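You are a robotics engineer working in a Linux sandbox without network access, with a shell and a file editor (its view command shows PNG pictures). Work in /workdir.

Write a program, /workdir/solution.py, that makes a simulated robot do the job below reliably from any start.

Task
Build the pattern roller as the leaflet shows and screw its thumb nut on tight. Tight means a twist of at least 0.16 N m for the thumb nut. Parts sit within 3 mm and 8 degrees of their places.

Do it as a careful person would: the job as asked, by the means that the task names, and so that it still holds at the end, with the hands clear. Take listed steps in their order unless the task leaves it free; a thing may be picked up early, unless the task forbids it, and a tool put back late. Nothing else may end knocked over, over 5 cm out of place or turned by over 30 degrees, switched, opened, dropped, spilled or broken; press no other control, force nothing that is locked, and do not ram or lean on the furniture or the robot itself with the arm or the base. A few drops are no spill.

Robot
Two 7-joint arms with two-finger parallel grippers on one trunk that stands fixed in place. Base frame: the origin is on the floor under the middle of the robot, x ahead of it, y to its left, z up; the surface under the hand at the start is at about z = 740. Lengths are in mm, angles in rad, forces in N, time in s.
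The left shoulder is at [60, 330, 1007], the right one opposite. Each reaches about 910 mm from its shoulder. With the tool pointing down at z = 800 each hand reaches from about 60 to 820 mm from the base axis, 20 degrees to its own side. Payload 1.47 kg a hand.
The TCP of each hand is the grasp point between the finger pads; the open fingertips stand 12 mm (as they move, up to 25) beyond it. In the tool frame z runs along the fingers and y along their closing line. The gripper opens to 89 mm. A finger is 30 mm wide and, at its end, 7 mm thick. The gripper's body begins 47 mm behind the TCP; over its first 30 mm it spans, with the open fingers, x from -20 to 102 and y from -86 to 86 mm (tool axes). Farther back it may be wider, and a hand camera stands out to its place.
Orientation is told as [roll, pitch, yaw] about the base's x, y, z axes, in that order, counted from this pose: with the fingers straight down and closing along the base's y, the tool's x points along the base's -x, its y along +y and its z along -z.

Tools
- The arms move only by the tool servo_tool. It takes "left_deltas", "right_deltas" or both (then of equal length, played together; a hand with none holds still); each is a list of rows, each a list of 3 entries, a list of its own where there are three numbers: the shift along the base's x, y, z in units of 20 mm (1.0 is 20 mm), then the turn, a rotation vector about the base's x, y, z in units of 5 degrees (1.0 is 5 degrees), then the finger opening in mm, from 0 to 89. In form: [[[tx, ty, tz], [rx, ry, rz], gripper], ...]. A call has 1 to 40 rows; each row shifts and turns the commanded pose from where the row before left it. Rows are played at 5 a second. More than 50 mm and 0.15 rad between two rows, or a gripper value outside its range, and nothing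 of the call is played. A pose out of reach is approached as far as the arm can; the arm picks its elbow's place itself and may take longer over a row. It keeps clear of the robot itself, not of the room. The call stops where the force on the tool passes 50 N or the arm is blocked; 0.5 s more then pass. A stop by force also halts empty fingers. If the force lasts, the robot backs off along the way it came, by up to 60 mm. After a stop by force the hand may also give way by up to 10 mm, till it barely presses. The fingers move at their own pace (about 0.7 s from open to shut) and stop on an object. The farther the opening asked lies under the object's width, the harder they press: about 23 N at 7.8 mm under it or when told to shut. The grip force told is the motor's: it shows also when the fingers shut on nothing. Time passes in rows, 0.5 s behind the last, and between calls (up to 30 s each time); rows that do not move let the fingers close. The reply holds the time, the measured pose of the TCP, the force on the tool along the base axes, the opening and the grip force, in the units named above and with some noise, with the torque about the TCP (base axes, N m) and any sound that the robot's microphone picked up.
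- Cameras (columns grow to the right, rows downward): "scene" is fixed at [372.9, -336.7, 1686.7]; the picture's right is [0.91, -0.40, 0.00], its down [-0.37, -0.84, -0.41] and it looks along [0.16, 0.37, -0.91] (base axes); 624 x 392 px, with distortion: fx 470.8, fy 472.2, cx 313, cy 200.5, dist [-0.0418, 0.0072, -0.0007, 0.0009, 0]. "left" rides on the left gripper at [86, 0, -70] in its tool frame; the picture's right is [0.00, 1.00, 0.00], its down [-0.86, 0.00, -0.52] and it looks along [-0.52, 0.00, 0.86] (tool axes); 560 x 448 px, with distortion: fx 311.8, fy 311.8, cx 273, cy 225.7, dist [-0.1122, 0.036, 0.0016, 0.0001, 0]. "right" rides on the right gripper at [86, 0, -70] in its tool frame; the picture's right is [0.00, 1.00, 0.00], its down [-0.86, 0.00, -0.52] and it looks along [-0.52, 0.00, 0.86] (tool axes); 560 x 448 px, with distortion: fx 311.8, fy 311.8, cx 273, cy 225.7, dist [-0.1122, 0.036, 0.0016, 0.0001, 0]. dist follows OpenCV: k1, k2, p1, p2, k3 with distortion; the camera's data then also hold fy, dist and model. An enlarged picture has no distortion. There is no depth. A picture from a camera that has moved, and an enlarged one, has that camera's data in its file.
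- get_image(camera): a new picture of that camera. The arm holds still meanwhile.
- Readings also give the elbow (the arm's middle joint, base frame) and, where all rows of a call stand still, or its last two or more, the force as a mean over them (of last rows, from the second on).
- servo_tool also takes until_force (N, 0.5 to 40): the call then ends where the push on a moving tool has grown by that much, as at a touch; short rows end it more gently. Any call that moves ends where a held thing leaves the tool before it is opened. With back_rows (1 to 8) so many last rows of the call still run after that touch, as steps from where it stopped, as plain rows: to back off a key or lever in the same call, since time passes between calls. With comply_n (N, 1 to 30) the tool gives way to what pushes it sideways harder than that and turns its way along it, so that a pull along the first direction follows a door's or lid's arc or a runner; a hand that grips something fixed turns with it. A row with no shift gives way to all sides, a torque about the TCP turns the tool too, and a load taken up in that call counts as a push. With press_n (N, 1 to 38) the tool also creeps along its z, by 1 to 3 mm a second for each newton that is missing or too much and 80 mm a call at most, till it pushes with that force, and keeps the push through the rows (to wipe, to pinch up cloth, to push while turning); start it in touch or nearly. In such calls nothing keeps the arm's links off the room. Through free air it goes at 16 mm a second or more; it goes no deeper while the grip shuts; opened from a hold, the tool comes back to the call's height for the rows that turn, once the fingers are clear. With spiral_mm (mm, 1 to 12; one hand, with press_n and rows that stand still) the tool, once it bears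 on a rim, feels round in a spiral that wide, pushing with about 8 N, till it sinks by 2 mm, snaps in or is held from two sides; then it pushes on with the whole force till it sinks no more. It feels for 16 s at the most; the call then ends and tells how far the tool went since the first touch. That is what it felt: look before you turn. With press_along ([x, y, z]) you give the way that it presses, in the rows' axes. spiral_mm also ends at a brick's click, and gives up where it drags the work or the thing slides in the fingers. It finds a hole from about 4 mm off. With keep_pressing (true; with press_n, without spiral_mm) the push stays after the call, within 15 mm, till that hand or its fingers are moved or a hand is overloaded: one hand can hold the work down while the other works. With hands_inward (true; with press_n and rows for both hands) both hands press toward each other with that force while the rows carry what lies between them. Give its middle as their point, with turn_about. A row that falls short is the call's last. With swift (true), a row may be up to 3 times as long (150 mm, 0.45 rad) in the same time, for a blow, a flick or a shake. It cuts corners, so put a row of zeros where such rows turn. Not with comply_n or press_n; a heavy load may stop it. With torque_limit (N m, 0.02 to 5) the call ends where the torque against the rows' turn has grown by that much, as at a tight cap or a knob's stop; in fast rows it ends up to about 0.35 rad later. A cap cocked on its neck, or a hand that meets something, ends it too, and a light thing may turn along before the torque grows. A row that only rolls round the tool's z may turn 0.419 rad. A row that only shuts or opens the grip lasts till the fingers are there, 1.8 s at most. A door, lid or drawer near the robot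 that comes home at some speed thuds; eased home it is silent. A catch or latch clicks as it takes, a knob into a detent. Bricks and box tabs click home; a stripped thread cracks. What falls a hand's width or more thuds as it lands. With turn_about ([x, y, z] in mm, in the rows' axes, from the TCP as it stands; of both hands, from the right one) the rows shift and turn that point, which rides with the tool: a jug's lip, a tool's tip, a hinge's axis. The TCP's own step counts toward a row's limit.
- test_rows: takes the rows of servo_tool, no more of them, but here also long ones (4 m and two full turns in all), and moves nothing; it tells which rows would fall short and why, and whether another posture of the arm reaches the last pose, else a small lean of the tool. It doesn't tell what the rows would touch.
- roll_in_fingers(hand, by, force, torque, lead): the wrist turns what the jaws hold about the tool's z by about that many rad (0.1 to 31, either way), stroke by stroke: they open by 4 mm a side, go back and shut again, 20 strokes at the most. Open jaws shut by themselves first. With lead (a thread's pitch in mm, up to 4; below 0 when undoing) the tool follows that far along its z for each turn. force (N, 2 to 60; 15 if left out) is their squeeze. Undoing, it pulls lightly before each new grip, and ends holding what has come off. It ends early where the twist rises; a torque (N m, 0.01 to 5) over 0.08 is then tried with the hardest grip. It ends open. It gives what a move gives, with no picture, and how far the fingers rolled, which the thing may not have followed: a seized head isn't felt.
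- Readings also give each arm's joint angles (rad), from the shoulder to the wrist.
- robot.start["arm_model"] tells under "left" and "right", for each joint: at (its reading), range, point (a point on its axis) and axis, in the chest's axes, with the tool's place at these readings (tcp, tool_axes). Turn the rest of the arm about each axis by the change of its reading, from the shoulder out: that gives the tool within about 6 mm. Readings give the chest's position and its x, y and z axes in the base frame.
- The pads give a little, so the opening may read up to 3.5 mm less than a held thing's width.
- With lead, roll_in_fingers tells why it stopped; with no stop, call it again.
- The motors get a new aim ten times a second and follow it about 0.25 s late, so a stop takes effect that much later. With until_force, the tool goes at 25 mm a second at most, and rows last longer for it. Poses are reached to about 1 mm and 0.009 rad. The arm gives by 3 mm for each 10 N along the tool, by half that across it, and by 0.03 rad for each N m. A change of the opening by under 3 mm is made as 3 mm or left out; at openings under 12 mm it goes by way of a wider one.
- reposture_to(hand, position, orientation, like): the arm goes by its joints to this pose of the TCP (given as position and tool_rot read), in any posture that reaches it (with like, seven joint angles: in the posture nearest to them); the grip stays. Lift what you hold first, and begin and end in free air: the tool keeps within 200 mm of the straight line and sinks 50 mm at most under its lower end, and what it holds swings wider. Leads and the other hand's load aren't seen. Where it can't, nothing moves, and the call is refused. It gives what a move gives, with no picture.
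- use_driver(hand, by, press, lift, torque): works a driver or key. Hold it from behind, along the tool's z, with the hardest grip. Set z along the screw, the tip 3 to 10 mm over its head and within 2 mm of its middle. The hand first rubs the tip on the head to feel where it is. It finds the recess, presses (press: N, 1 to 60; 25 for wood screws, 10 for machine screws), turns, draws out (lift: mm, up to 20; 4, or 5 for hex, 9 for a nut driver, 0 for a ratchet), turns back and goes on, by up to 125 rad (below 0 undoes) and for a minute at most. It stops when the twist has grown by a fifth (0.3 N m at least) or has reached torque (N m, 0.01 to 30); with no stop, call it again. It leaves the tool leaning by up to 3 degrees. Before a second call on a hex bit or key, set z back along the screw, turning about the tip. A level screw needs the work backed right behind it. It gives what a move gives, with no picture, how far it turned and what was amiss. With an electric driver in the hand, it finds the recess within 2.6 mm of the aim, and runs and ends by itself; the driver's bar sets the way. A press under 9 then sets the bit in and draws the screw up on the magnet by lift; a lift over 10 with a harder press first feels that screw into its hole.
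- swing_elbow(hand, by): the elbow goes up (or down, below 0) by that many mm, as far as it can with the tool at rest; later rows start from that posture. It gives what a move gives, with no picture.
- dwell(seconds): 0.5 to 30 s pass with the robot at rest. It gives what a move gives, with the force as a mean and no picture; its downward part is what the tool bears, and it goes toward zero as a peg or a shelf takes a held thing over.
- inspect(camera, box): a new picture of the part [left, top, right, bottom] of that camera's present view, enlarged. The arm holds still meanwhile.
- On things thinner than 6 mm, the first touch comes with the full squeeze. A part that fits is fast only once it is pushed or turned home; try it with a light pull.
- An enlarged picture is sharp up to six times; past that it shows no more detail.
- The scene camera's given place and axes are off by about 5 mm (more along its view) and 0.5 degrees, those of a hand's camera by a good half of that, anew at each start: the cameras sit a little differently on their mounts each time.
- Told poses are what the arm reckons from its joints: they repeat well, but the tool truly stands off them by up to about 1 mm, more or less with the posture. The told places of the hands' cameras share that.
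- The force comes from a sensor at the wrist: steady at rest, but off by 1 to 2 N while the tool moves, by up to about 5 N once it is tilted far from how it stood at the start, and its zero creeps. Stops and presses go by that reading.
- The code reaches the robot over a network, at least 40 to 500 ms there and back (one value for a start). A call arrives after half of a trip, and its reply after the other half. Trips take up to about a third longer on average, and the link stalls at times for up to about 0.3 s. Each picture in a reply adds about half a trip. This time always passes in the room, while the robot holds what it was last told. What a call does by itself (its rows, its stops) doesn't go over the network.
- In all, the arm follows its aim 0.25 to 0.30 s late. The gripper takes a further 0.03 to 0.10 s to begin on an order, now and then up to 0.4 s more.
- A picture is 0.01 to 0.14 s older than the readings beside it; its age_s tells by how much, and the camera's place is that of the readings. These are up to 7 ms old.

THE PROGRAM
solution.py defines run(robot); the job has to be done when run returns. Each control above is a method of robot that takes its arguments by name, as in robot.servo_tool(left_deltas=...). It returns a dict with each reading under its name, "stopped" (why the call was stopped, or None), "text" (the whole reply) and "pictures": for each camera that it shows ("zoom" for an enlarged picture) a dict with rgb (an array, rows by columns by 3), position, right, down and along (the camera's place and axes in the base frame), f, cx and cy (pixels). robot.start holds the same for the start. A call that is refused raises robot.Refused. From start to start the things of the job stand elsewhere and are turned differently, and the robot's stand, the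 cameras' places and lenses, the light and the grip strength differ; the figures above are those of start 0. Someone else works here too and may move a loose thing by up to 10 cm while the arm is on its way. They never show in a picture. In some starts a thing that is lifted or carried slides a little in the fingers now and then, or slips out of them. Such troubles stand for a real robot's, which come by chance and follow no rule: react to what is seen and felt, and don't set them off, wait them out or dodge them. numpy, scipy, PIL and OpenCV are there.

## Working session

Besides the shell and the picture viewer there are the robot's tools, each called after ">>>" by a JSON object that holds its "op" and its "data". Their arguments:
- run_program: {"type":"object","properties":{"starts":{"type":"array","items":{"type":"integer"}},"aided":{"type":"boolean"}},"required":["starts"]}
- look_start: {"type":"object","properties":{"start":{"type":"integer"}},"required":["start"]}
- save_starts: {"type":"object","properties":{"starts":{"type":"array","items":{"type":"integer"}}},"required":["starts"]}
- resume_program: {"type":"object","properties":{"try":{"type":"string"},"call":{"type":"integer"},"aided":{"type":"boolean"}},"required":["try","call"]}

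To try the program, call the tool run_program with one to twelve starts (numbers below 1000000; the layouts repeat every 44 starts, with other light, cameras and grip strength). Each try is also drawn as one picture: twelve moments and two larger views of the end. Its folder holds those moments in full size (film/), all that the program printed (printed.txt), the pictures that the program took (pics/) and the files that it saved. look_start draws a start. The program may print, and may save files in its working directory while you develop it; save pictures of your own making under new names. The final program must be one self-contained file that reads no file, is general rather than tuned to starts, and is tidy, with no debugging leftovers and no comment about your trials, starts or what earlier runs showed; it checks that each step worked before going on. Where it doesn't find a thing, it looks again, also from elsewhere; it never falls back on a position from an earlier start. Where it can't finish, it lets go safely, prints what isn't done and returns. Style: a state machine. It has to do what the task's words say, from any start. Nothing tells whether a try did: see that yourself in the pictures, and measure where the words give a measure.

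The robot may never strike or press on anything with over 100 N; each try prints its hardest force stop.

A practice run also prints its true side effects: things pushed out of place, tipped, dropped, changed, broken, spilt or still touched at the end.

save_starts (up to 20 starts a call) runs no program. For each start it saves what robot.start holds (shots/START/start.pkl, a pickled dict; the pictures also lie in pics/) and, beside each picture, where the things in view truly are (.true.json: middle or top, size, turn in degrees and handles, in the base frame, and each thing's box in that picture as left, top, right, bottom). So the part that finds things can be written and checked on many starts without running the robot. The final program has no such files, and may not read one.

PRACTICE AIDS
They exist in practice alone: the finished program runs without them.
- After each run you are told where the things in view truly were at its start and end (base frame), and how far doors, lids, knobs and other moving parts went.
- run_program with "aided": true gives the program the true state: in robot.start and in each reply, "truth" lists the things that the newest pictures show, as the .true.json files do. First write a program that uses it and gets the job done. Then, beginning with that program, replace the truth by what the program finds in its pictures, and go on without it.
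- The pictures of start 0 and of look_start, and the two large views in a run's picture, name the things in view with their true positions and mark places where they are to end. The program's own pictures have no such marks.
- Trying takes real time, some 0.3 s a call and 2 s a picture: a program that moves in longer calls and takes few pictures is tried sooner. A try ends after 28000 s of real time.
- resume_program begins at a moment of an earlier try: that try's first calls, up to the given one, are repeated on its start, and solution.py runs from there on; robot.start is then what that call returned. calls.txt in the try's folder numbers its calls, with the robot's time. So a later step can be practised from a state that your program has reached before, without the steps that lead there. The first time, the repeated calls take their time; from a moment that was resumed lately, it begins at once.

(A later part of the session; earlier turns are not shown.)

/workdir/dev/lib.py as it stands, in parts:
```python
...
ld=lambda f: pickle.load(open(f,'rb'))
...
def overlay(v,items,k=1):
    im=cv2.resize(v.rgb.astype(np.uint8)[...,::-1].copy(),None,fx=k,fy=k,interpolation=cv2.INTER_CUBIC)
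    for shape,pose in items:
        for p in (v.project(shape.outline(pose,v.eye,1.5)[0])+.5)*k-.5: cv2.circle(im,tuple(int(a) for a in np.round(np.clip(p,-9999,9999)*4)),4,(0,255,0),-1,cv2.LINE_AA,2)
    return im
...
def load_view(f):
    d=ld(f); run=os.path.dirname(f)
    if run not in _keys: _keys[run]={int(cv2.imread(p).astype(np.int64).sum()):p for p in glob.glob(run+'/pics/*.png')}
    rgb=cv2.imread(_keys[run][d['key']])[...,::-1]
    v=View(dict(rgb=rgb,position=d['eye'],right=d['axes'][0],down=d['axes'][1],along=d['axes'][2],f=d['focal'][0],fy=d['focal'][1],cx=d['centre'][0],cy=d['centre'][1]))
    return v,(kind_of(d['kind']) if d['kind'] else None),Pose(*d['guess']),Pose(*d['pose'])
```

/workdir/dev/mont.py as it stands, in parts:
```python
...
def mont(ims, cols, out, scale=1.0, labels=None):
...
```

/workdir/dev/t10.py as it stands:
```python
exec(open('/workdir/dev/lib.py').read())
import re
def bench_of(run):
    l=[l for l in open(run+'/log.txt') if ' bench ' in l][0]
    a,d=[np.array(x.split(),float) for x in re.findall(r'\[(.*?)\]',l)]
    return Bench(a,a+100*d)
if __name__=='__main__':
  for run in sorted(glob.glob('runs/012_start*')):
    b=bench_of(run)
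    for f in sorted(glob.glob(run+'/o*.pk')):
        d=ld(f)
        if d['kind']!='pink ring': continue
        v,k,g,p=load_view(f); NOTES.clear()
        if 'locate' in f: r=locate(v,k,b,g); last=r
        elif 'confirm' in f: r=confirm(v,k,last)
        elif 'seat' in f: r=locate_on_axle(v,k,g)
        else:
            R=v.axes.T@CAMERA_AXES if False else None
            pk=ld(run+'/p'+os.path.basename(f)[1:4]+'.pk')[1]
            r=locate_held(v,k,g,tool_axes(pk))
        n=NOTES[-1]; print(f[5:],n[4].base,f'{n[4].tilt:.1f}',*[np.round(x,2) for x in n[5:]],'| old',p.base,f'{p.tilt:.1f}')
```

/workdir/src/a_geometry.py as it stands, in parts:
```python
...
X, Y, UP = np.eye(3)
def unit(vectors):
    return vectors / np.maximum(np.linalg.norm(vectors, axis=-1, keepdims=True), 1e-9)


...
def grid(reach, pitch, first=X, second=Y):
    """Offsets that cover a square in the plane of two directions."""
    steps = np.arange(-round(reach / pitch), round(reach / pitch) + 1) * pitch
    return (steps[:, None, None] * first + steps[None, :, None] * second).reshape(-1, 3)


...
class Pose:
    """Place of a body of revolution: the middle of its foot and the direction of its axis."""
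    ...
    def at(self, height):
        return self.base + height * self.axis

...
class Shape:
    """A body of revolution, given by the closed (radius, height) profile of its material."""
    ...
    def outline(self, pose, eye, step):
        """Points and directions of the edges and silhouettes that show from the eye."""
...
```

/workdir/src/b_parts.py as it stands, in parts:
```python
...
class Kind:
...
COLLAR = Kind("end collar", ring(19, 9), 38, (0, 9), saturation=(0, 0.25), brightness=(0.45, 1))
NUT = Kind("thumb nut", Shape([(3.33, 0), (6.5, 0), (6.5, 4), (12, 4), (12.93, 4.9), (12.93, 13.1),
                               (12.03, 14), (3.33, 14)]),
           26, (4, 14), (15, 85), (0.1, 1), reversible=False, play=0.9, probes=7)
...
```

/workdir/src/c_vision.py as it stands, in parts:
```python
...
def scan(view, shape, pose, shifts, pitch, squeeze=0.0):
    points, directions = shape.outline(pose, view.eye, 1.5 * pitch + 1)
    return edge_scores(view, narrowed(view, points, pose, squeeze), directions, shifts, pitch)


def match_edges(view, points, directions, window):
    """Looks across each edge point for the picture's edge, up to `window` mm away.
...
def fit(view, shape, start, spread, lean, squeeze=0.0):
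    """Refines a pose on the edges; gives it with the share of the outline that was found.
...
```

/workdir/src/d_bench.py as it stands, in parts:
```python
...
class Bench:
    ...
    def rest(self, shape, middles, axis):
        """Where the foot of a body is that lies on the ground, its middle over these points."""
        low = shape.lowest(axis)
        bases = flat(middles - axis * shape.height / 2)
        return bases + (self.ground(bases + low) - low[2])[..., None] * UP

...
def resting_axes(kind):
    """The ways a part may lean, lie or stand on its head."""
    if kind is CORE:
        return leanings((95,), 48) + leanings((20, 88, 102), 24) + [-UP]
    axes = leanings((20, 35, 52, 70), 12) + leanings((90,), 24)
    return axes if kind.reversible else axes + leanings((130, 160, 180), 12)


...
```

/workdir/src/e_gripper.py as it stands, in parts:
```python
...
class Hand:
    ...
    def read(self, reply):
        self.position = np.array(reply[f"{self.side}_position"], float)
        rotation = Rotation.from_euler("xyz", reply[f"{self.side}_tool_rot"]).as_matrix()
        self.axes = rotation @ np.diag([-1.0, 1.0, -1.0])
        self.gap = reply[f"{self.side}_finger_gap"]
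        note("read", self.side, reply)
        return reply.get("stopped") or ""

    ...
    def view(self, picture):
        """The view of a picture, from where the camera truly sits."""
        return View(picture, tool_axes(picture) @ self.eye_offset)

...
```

View /workdir/view/m1.png

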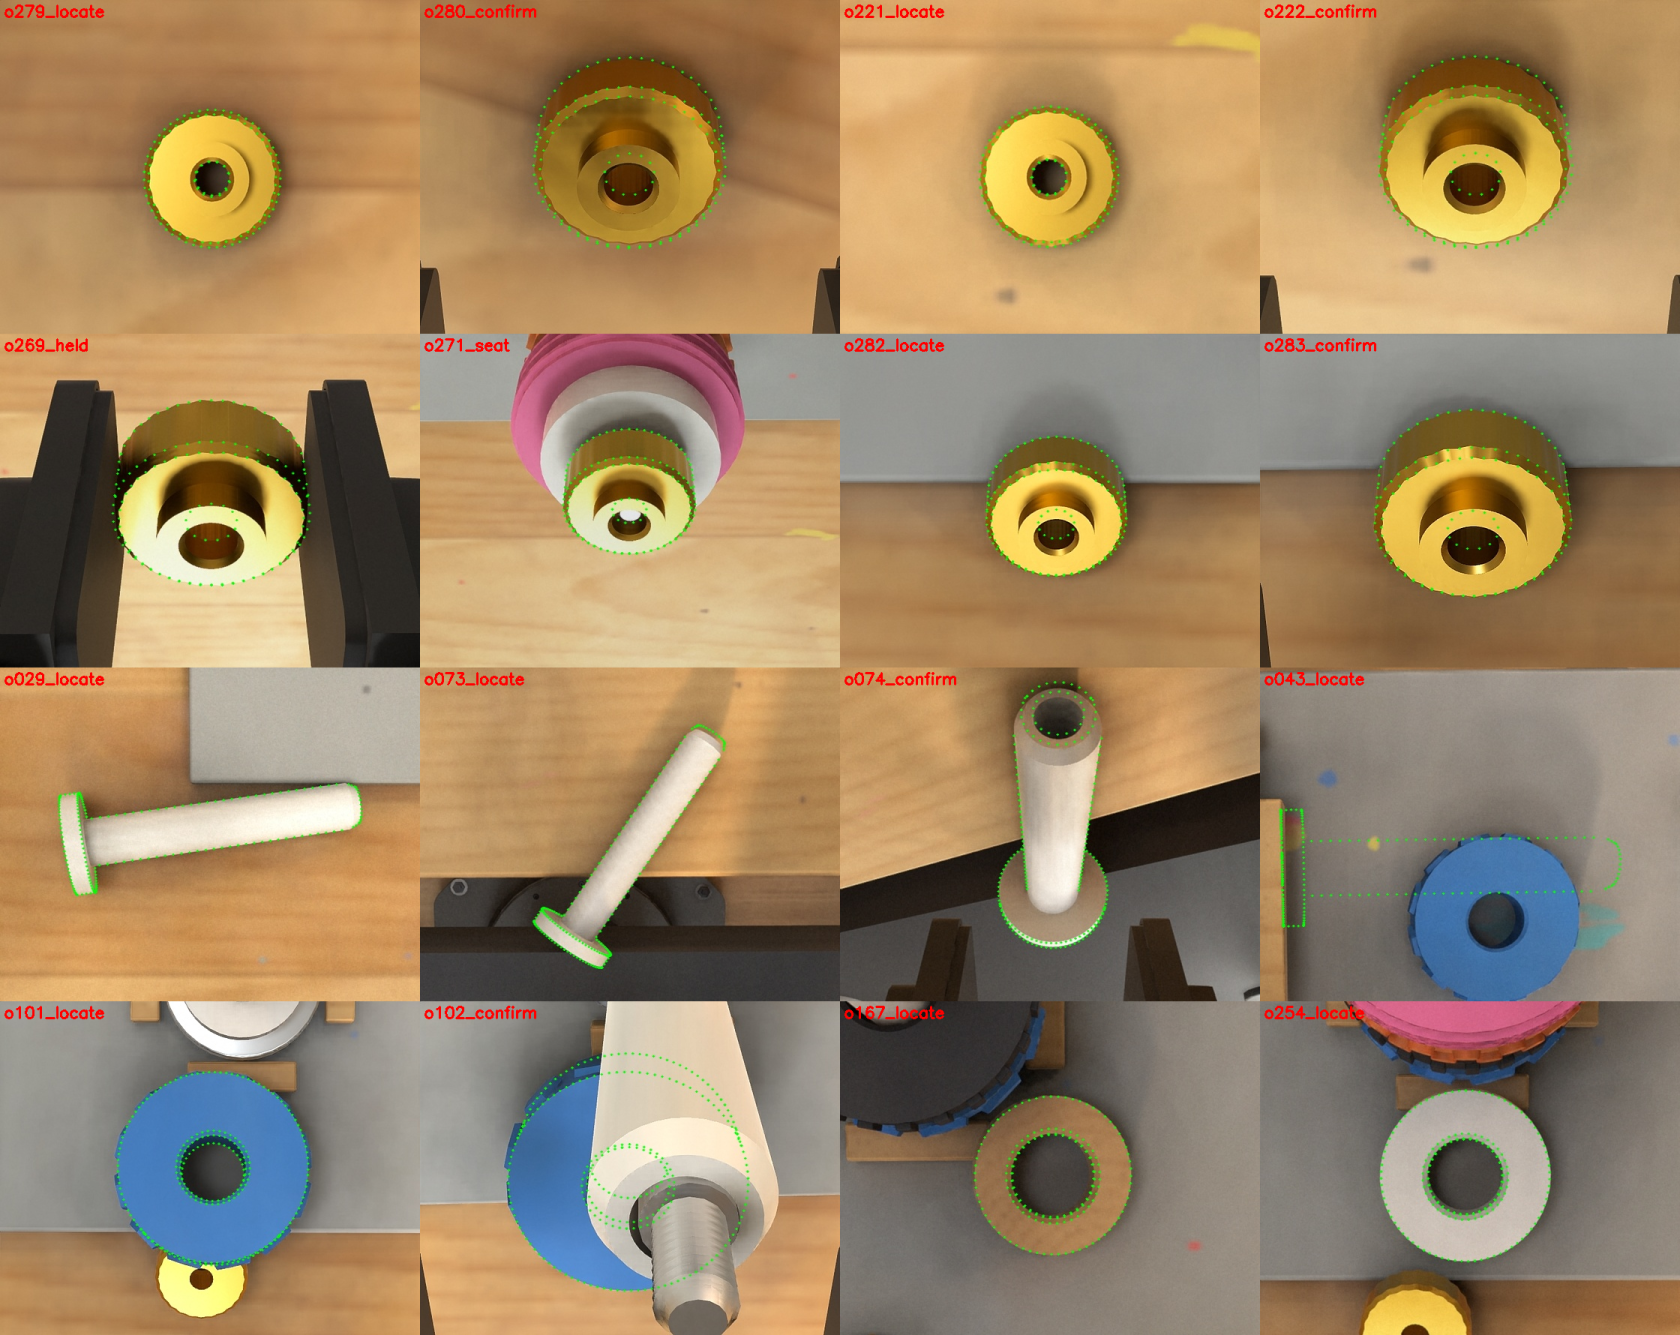

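```bash
cd /workdir; python - <<'E'
def sub(p,a,b):
    s=open(p).read(); assert s.count(a)==1,(p,a,s.count(a)); open(p,'w').write(s.replace(a,b))
sub('src/b_parts.py','''NUT = Kind("thumb nut", Shape([(3.33, 0), (6.5, 0), (6.5, 4), (12, 4), (12.93, 4.9), (12.93, 13.1),
                               (12.03, 14), (3.33, 14)]),''','''NUT = Kind("thumb nut", Shape([(4.2, 0), (6.5, 0), (6.5, 4), (12, 4), (12.93, 4.9), (12.93, 13.1),
                               (12.03, 14), (3.33, 14), (3.33, 0.9)]),''')
E
cat > dev/t12.py <<'E'
exec(open('/workdir/dev/t10.py').read().split("if __name__")[0])
def study(view,kind,bench,guess):
    shape,pitch=kind.shape,1.2
    middles = guess.at(shape.height / 2) + grid(12, pitch); trials=[]
    for axis in [guess.axis, UP, *resting_axes(kind)]:
        bases = bench.rest(shape, middles, axis)
        central = Pose(bases[len(bases) // 2], axis)
        scores = scan(view, shape, central, bases - central.base, pitch)
        trials.append((scores.max(), Pose(bases[scores.argmax()], axis)))
    trials.sort(key=lambda trial: -trial[0]); out=[]
    for grp in ([t for t in trials if t[1].axis[2]>-0.01][:5],[t for t in trials if t[1].axis[2]<-0.01][:3]):
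        r=[]
        for s,p in grp:
            q,f=fit(view,shape,p,(4,4,3),12); r.append((f,len(shape.outline(q,view.eye,1.0)[0]),q,s))
        if r:
            f,n,q,s=max(r,key=lambda r:r[0]); out.append(f"t{q.tilt:3.0f} z{q.at(7)[2]:.0f} s{s:.2f} f{f:.2f} n{n} e{(f-.4)*n:.0f}")
    return ' || '.join(out)
for run in sorted(glob.glob('runs/01[235]_start*')):
    b=bench_of(run)
    for f in sorted(glob.glob(run+'/o*.pk')):
        d=ld(f)
        if d['kind']!='thumb nut' or not('locate' in f or 'confirm' in f): continue
        v,k,g,p=load_view(f); print(f[5:-3].ljust(30),study(v,k,b,g),flush=True)
E
timeout 570 python dev/t12.py
```

```text
012_start0/o068_locate         t  0 z756 s0.94 f0.83 n196 e85 || t180 z760 s0.62 f0.64 n262 e63
012_start0/o069_confirm        t  0 z756 s0.88 f0.82 n225 e95 || t180 z760 s0.60 f0.53 n318 e43
012_start1/o074_locate         t  0 z756 s0.96 f0.83 n196 e85 || t180 z761 s0.62 f0.65 n262 e65
012_start1/o075_confirm        t  0 z756 s0.80 f0.79 n225 e87 || t180 z760 s0.53 f0.53 n318 e41
012_start2/o076_locate         t 18 z749 s0.83 f0.82 n232 e98 || t162 z753 s0.63 f0.58 n325 e57
012_start2/o077_confirm        t 19 z749 s0.87 f0.79 n225 e89 || t161 z753 s0.65 f0.55 n318 e48
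012_start2/o094_locate         t 91 z761 s0.45 f0.60 n257 e51 || t134 z766 s0.20 f0.26 n331 e-47
012_start2/o096_locate         t 90 z760 s0.55 f0.45 n257 e13 || t 92 z762 s0.47 f0.40 n291 e-0
012_start2/o098_locate         t 93 z761 s0.50 f0.47 n257 e17 || t128 z763 s0.29 f0.24 n324 e-50
012_start2/o148_locate         t 77 z763 s0.50 f0.41 n257 e4 || t126 z762 s0.24 f0.25 n302 e-46
012_start2/o150_locate         t 91 z762 s0.45 f0.56 n257 e42 || t130 z762 s0.29 f0.27 n322 e-41
012_start5/o068_locate         t  0 z756 s0.94 f0.84 n196 e86 || t179 z759 s0.75 f0.65 n262 e66
012_start5/o069_confirm        t  1 z756 s0.90 f0.81 n225 e92 || t180 z760 s0.62 f0.55 n318 e47
012_start9/o068_locate         t  1 z756 s0.97 f0.83 n196 e83 || t180 z760 s0.82 f0.64 n262 e63
012_start9/o069_confirm        t  0 z757 s0.86 f0.82 n225 e95 || t180 z760 s0.56 f0.55 n318 e49
013_start26/o072_locate        t 50 z752 s0.75 f0.78 n234 e89 || t130 z754 s0.52 f0.55 n324 e47
013_start26/o073_confirm       t 51 z752 s0.88 f0.76 n225 e82 || t130 z754 s0.62 f0.52 n318 e40
013_start3/o087_locate         t  0 z756 s0.92 f0.83 n196 e84 || t180 z760 s0.61 f0.64 n262 e63
013_start3/o088_confirm        t  0 z757 s0.79 f0.84 n226 e98 || t174 z760 s0.50 f0.57 n287 e49
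013_start30/o068_locate        t 91 z754 s0.41 f0.75 n221 e76 || t124 z753 s0.26 f0.26 n318 e-45
013_start30/o069_confirm       t 90 z753 s0.57 f0.75 n243 e84 || t162 z749 s0.42 f0.30 n320 e-31
013_start30/o072_locate        t  0 z748 s0.90 f0.83 n196 e84 || t180 z752 s0.56 f0.63 n262 e61
013_start30/o073_confirm       t  1 z748 s0.90 f0.83 n225 e97 || t180 z751 s0.62 f0.55 n318 e48
013_start48/o098_locate        t 45 z751 s0.64 f0.78 n236 e90 || t135 z754 s0.40 f0.52 n331 e39
013_start48/o099_confirm       t 45 z751 s0.82 f0.77 n225 e84 || t164 z749 s0.59 f0.27 n303 e-39
015_start10/o190_locate        t  0 z756 s0.95 f0.85 n196 e89 || t179 z760 s0.78 f0.65 n262 e65
015_start10/o191_confirm       t  1 z756 s0.89 f0.82 n225 e95 || t179 z760 s0.63 f0.54 n318 e46
015_start10/o206_locate        t  0 z756 s0.95 f0.83 n196 e84 || t180 z759 s0.78 f0.64 n262 e62
015_start10/o207_confirm       t  0 z756 s0.89 f0.81 n225 e92 || t180 z760 s0.54 f0.54 n318 e44
015_start10/o221_locate        t  0 z744 s0.93 f0.82 n196 e83 || t180 z747 s0.85 f0.72 n262 e84
015_start10/o222_confirm       t  0 z744 s0.74 f0.77 n225 e83 || t180 z747 s0.75 f0.68 n318 e90
015_start10/o236_locate        t  0 z744 s0.86 f0.81 n196 e81 || t180 z747 s0.80 f0.72 n262 e83
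015_start10/o237_confirm       t  0 z744 s0.71 f0.72 n225 e71 || t180 z747 s0.71 f0.64 n318 e78
015_start10/o252_locate        t  0 z744 s0.86 f0.83 n196 e83 || t180 z748 s0.69 f0.73 n262 e86
015_start10/o253_confirm       t  0 z744 s0.68 f0.73 n225 e73 || t180 z748 s0.68 f0.65 n318 e80
015_start10/o267_locate        t  0 z744 s0.90 f0.83 n196 e84 || t180 z748 s0.69 f0.72 n262 e85
015_start10/o268_confirm       t  0 z744 s0.77 f0.75 n225 e78 || t180 z748 s0.73 f0.65 n318 e81
015_start33/o207_locate        t  0 z756 s0.94 f0.84 n196 e87 || t180 z760 s0.58 f0.64 n262 e63
015_start33/o208_confirm       t  0 z756 s0.59 f0.77 n227 e84 || t180 z760 s0.49 f0.51 n320 e36
015_start33/o222_locate        t  0 z757 s0.81 f0.83 n196 e85 || t179 z761 s0.59 f0.66 n262 e67
015_start33/o223_confirm       t  0 z756 s0.86 f0.81 n228 e94 || t179 z760 s0.58 f0.59 n319 e59
015_start33/o237_locate        t  0 z756 s0.77 f0.84 n196 e86 || t179 z760 s0.56 f0.64 n262 e62
015_start33/o238_confirm       t  0 z756 s0.79 f0.77 n228 e84 || t173 z759 s0.55 f0.49 n303 e28
015_start33/o253_locate        t  0 z744 s0.94 f0.83 n196 e84 || t180 z747 s0.85 f0.72 n262 e83
015_start33/o254_confirm       t  0 z743 s0.72 f0.66 n225 e59 || t180 z747 s0.65 f0.60 n318 e63
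015_start33/o268_locate        t  0 z744 s0.86 f0.82 n196 e82 || t180 z747 s0.79 f0.71 n262 e80
015_start33/o269_confirm       t  1 z743 s0.80 f0.69 n228 e66 || t180 z747 s0.72 f0.67 n319 e87
015_start33/o284_locate        t  0 z747 s0.91 f0.83 n196 e84 || t180 z751 s0.58 f0.63 n262 e61
015_start33/o285_confirm       t  1 z747 s0.75 f0.76 n225 e81 || t179 z751 s0.54 f0.50 n318 e32
015_start37/o189_locate        t  0 z756 s0.95 f0.83 n196 e84 || t179 z760 s0.64 f0.65 n262 e67
015_start37/o190_confirm       t  0 z756 s0.68 f0.79 n225 e88 || t180 z760 s0.59 f0.55 n318 e47
015_start37/o204_locate        t 90 z760 s0.55 f0.45 n257 e13 || t133 z765 s0.21 f0.23 n326 e-56
015_start37/o218_locate        t 91 z754 s0.35 f0.53 n257 e32 || t175 z746 s0.29 f0.27 n325 e-43
015_start37/o220_locate        t 86 z755 s0.34 f0.58 n261 e48 || t 97 z753 s0.33 f0.27 n289 e-38
015_start37/o222_locate        t 72 z753 s0.40 f0.48 n251 e20 || t130 z754 s0.32 f0.45 n327 e17
015_start37/o224_locate        t 92 z753 s0.54 f0.56 n289 e45 || t130 z753 s0.33 f0.42 n324 e5
015_start43/o203_locate        t  1 z757 s0.93 f0.83 n196 e85 || t179 z761 s0.60 f0.64 n262 e62
015_start43/o204_confirm       t  0 z757 s0.63 f0.80 n225 e90 || t180 z760 s0.54 f0.52 n318 e39
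015_start43/o218_locate        t  0 z756 s0.95 f0.83 n195 e84 || t180 z760 s0.65 f0.63 n267 e61
015_start43/o219_confirm       t  0 z756 s0.85 f0.79 n226 e88 || t174 z759 s0.58 f0.50 n301 e31
015_start43/o233_locate        t  0 z744 s0.91 f0.81 n196 e80 || t180 z747 s0.85 f0.68 n270 e75
015_start43/o234_confirm       t  0 z744 s0.75 f0.73 n225 e75 || t180 z747 s0.77 f0.67 n318 e85
015_start43/o248_locate        t  0 z756 s0.93 f0.82 n191 e81 || t180 z760 s0.64 f0.63 n262 e60
015_start43/o249_confirm       t  0 z756 s0.95 f0.84 n187 e81 || t177 z760 s0.64 f0.60 n262 e53
015_start43/o252_locate        t  0 z747 s0.95 f0.81 n196 e81 || t180 z751 s0.62 f0.63 n262 e61
015_start43/o253_confirm       t  0 z747 s0.91 f0.83 n225 e97 || t180 z751 s0.59 f0.55 n318 e47
015_start43/o267_locate        t  0 z744 s0.94 f0.83 n196 e83 || t180 z748 s0.72 f0.72 n265 e85
015_start43/o268_confirm       t  0 z744 s0.75 f0.76 n225 e82 || t180 z747 s0.75 f0.68 n318 e89
015_start43/o282_locate        t 37 z750 s0.64 f0.72 n227 e72 || t143 z754 s0.59 f0.65 n320 e80
015_start43/o283_confirm       t 37 z750 s0.77 f0.73 n225 e73 || t143 z754 s0.62 f0.66 n318 e83
015_start7/o264_locate         t 18 z749 s0.66 f0.77 n232 e86 || t162 z753 s0.47 f0.51 n325 e35
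015_start7/o265_confirm        t 19 z749 s0.77 f0.79 n230 e91 || t162 z753 s0.53 f0.53 n319 e42
015_start7/o279_locate         t  0 z744 s0.92 f0.82 n196 e83 || t180 z748 s0.70 f0.72 n262 e84
015_start7/o280_confirm        t  0 z743 s0.69 f0.76 n225 e80 || t180 z747 s0.72 f0.66 n318 e84
015_start7/o294_locate         t 90 z762 s0.62 f0.79 n259 e101 || t126 z762 s0.34 f0.25 n320 e-47
015_start7/o295_confirm        t 90 z762 s0.63 f0.76 n247 e89 || t159 z761 s0.43 f0.32 n320 e-25
015_start7/o298_locate         t  0 z747 s0.95 f0.83 n196 e84 || t180 z750 s0.79 f0.64 n262 e62
015_start7/o299_confirm        t  1 z748 s0.68 f0.83 n225 e96 || t180 z751 s0.65 f0.55 n318 e46
015_start7/o313_locate         t 87 z763 s0.34 f0.52 n257 e30 || t169 z759 s0.20 f0.16 n323 e-77
015_start7/o314_confirm        t 94 z763 s0.39 f0.40 n253 e-1 || t166 z760 s0.21 f0.21 n305 e-59
015_start7/o316_locate         t 75 z763 s0.38 f0.23 n255 e-43 || t 91 z764 s0.28 f0.43 n257 e7
015_start7/o317_confirm        t 92 z763 s0.42 f0.44 n253 e11 || t 92 z763 s0.43 f0.45 n253 e11
015_start7/o319_locate         t 90 z761 s0.44 f0.39 n257 e-2 || t 96 z762 s0.44 f0.22 n265 e-47
015_start7/o345_locate         t 96 z764 s0.41 f0.46 n257 e16 || t125 z763 s0.21 f0.17 n302 e-69
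015_start7/o359_locate         t 89 z761 s0.32 f0.33 n203 e-14 || t130 z763 s0.20 f0.22 n320 e-58
015_start7/o398_locate         t 87 z760 s0.45 f0.48 n289 e23 || t125 z765 s0.18 f0.18 n328 e-71
015_start7/o412_locate         t 91 z762 s0.36 f0.39 n257 e-3 || t134 z762 s0.19 f0.22 n322 e-57
```

```bash
cd /workdir; cat > dev/t13.py <<'E'
exec(open('/workdir/dev/t10.py').read().split("if __name__")[0])
ims=[]
for f in ('015_start7/o279_locate','015_start7/o280_confirm','015_start10/o222_confirm','015_start43/o283_confirm','015_start33/o254_confirm','015_start43/o233_locate'):
    v,k,g,p=load_view(f'runs/{f}.pk'); p,_=fit(v,k.shape,p,(4,4,6),12); p,_=fit(v,k.shape,p,(4,4,6),12)
    p,q=fit(v,k.shape,Pose(p.at(18),-p.axis),(3,3,3),5)
    pts,dirs=k.shape.outline(p,v.eye,.5); e,gn,w=match_edges(v,pts,dirs,0.8)
    rel=pts-p.base; h=rel@p.axis; radial=rel-np.outer(h,p.axis); r=np.linalg.norm(radial,axis=1); o=[]
    for (r0,h0) in k.shape.corners:
        a=(abs(r-r0)<.01)&(abs(h-h0)<.01); m=a&(w>.3)
        if m.sum()>4:
            gg=(gn[m]*unit(radial[m])).sum(1); o.append(f'({r0:.1f},{h0:.1f}) {np.median(e[m]/gg):+.2f} {(w*np.exp(-(e/.21)**2))[a].mean():.2f}/{a.sum()}')
    print(f,f'{q:.2f}',*o); ims.append(overlay(v,[(k.shape,p)],2)[150:-150,250:-250])
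mont(ims,3,'view/m1.png',.9)
E
python dev/t13.py
```

```text
015_start7/o279_locate 0.72 (4.2,0.0) -0.04 0.96/52 (6.5,0.0) +0.48 0.01/81 (12.0,4.0) -0.02 0.87/150 (12.9,4.9) +0.04 0.81/162 (3.3,14.0) +0.03 0.89/41 (3.3,0.9) -0.10 0.74/41
015_start7/o280_confirm 0.66 (4.2,0.0) -0.02 0.92/52 (6.5,0.0) +0.49 0.01/81 (6.5,4.0) +0.48 0.17/41 (12.0,4.0) -0.02 0.84/150 (12.9,4.9) +0.03 0.79/162 (12.9,13.1) -0.02 0.74/79 (3.3,0.9) +0.02 0.84/41
015_start10/o222_confirm 0.68 (4.2,0.0) -0.04 0.96/52 (6.5,0.0) +0.50 0.02/81 (6.5,4.0) +0.48 0.15/41 (12.0,4.0) -0.02 0.88/150 (12.9,4.9) +0.04 0.79/162 (12.9,13.1) -0.03 0.78/79 (3.3,0.9) +0.04 0.69/41
015_start43/o283_confirm 0.66 (4.2,0.0) -0.03 0.96/52 (6.5,0.0) +0.51 0.01/81 (6.5,4.0) +0.48 0.08/43 (12.0,4.0) -0.01 0.87/150 (12.9,4.9) +0.02 0.71/162 (12.9,13.1) -0.03 0.78/79 (3.3,0.9) +0.07 0.81/41
015_start33/o254_confirm 0.60 (4.2,0.0) -0.05 0.89/52 (6.5,0.0) +0.53 0.02/81 (6.5,4.0) +0.48 0.11/41 (12.0,4.0) +0.01 0.60/150 (12.9,4.9) +0.02 0.78/162 (12.9,13.1) -0.02 0.70/79 (3.3,0.9) +0.01 0.75/41
015_start43/o233_locate 0.68 (4.2,0.0) -0.03 0.97/52 (6.5,0.0) +0.50 0.00/81 (6.5,4.0) +0.54 0.00/21 (12.0,4.0) -0.01 0.87/150 (12.9,4.9) +0.04 0.78/162 (3.3,14.0) +0.03 0.90/34 (3.3,0.9) -0.06 0.70/41
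```

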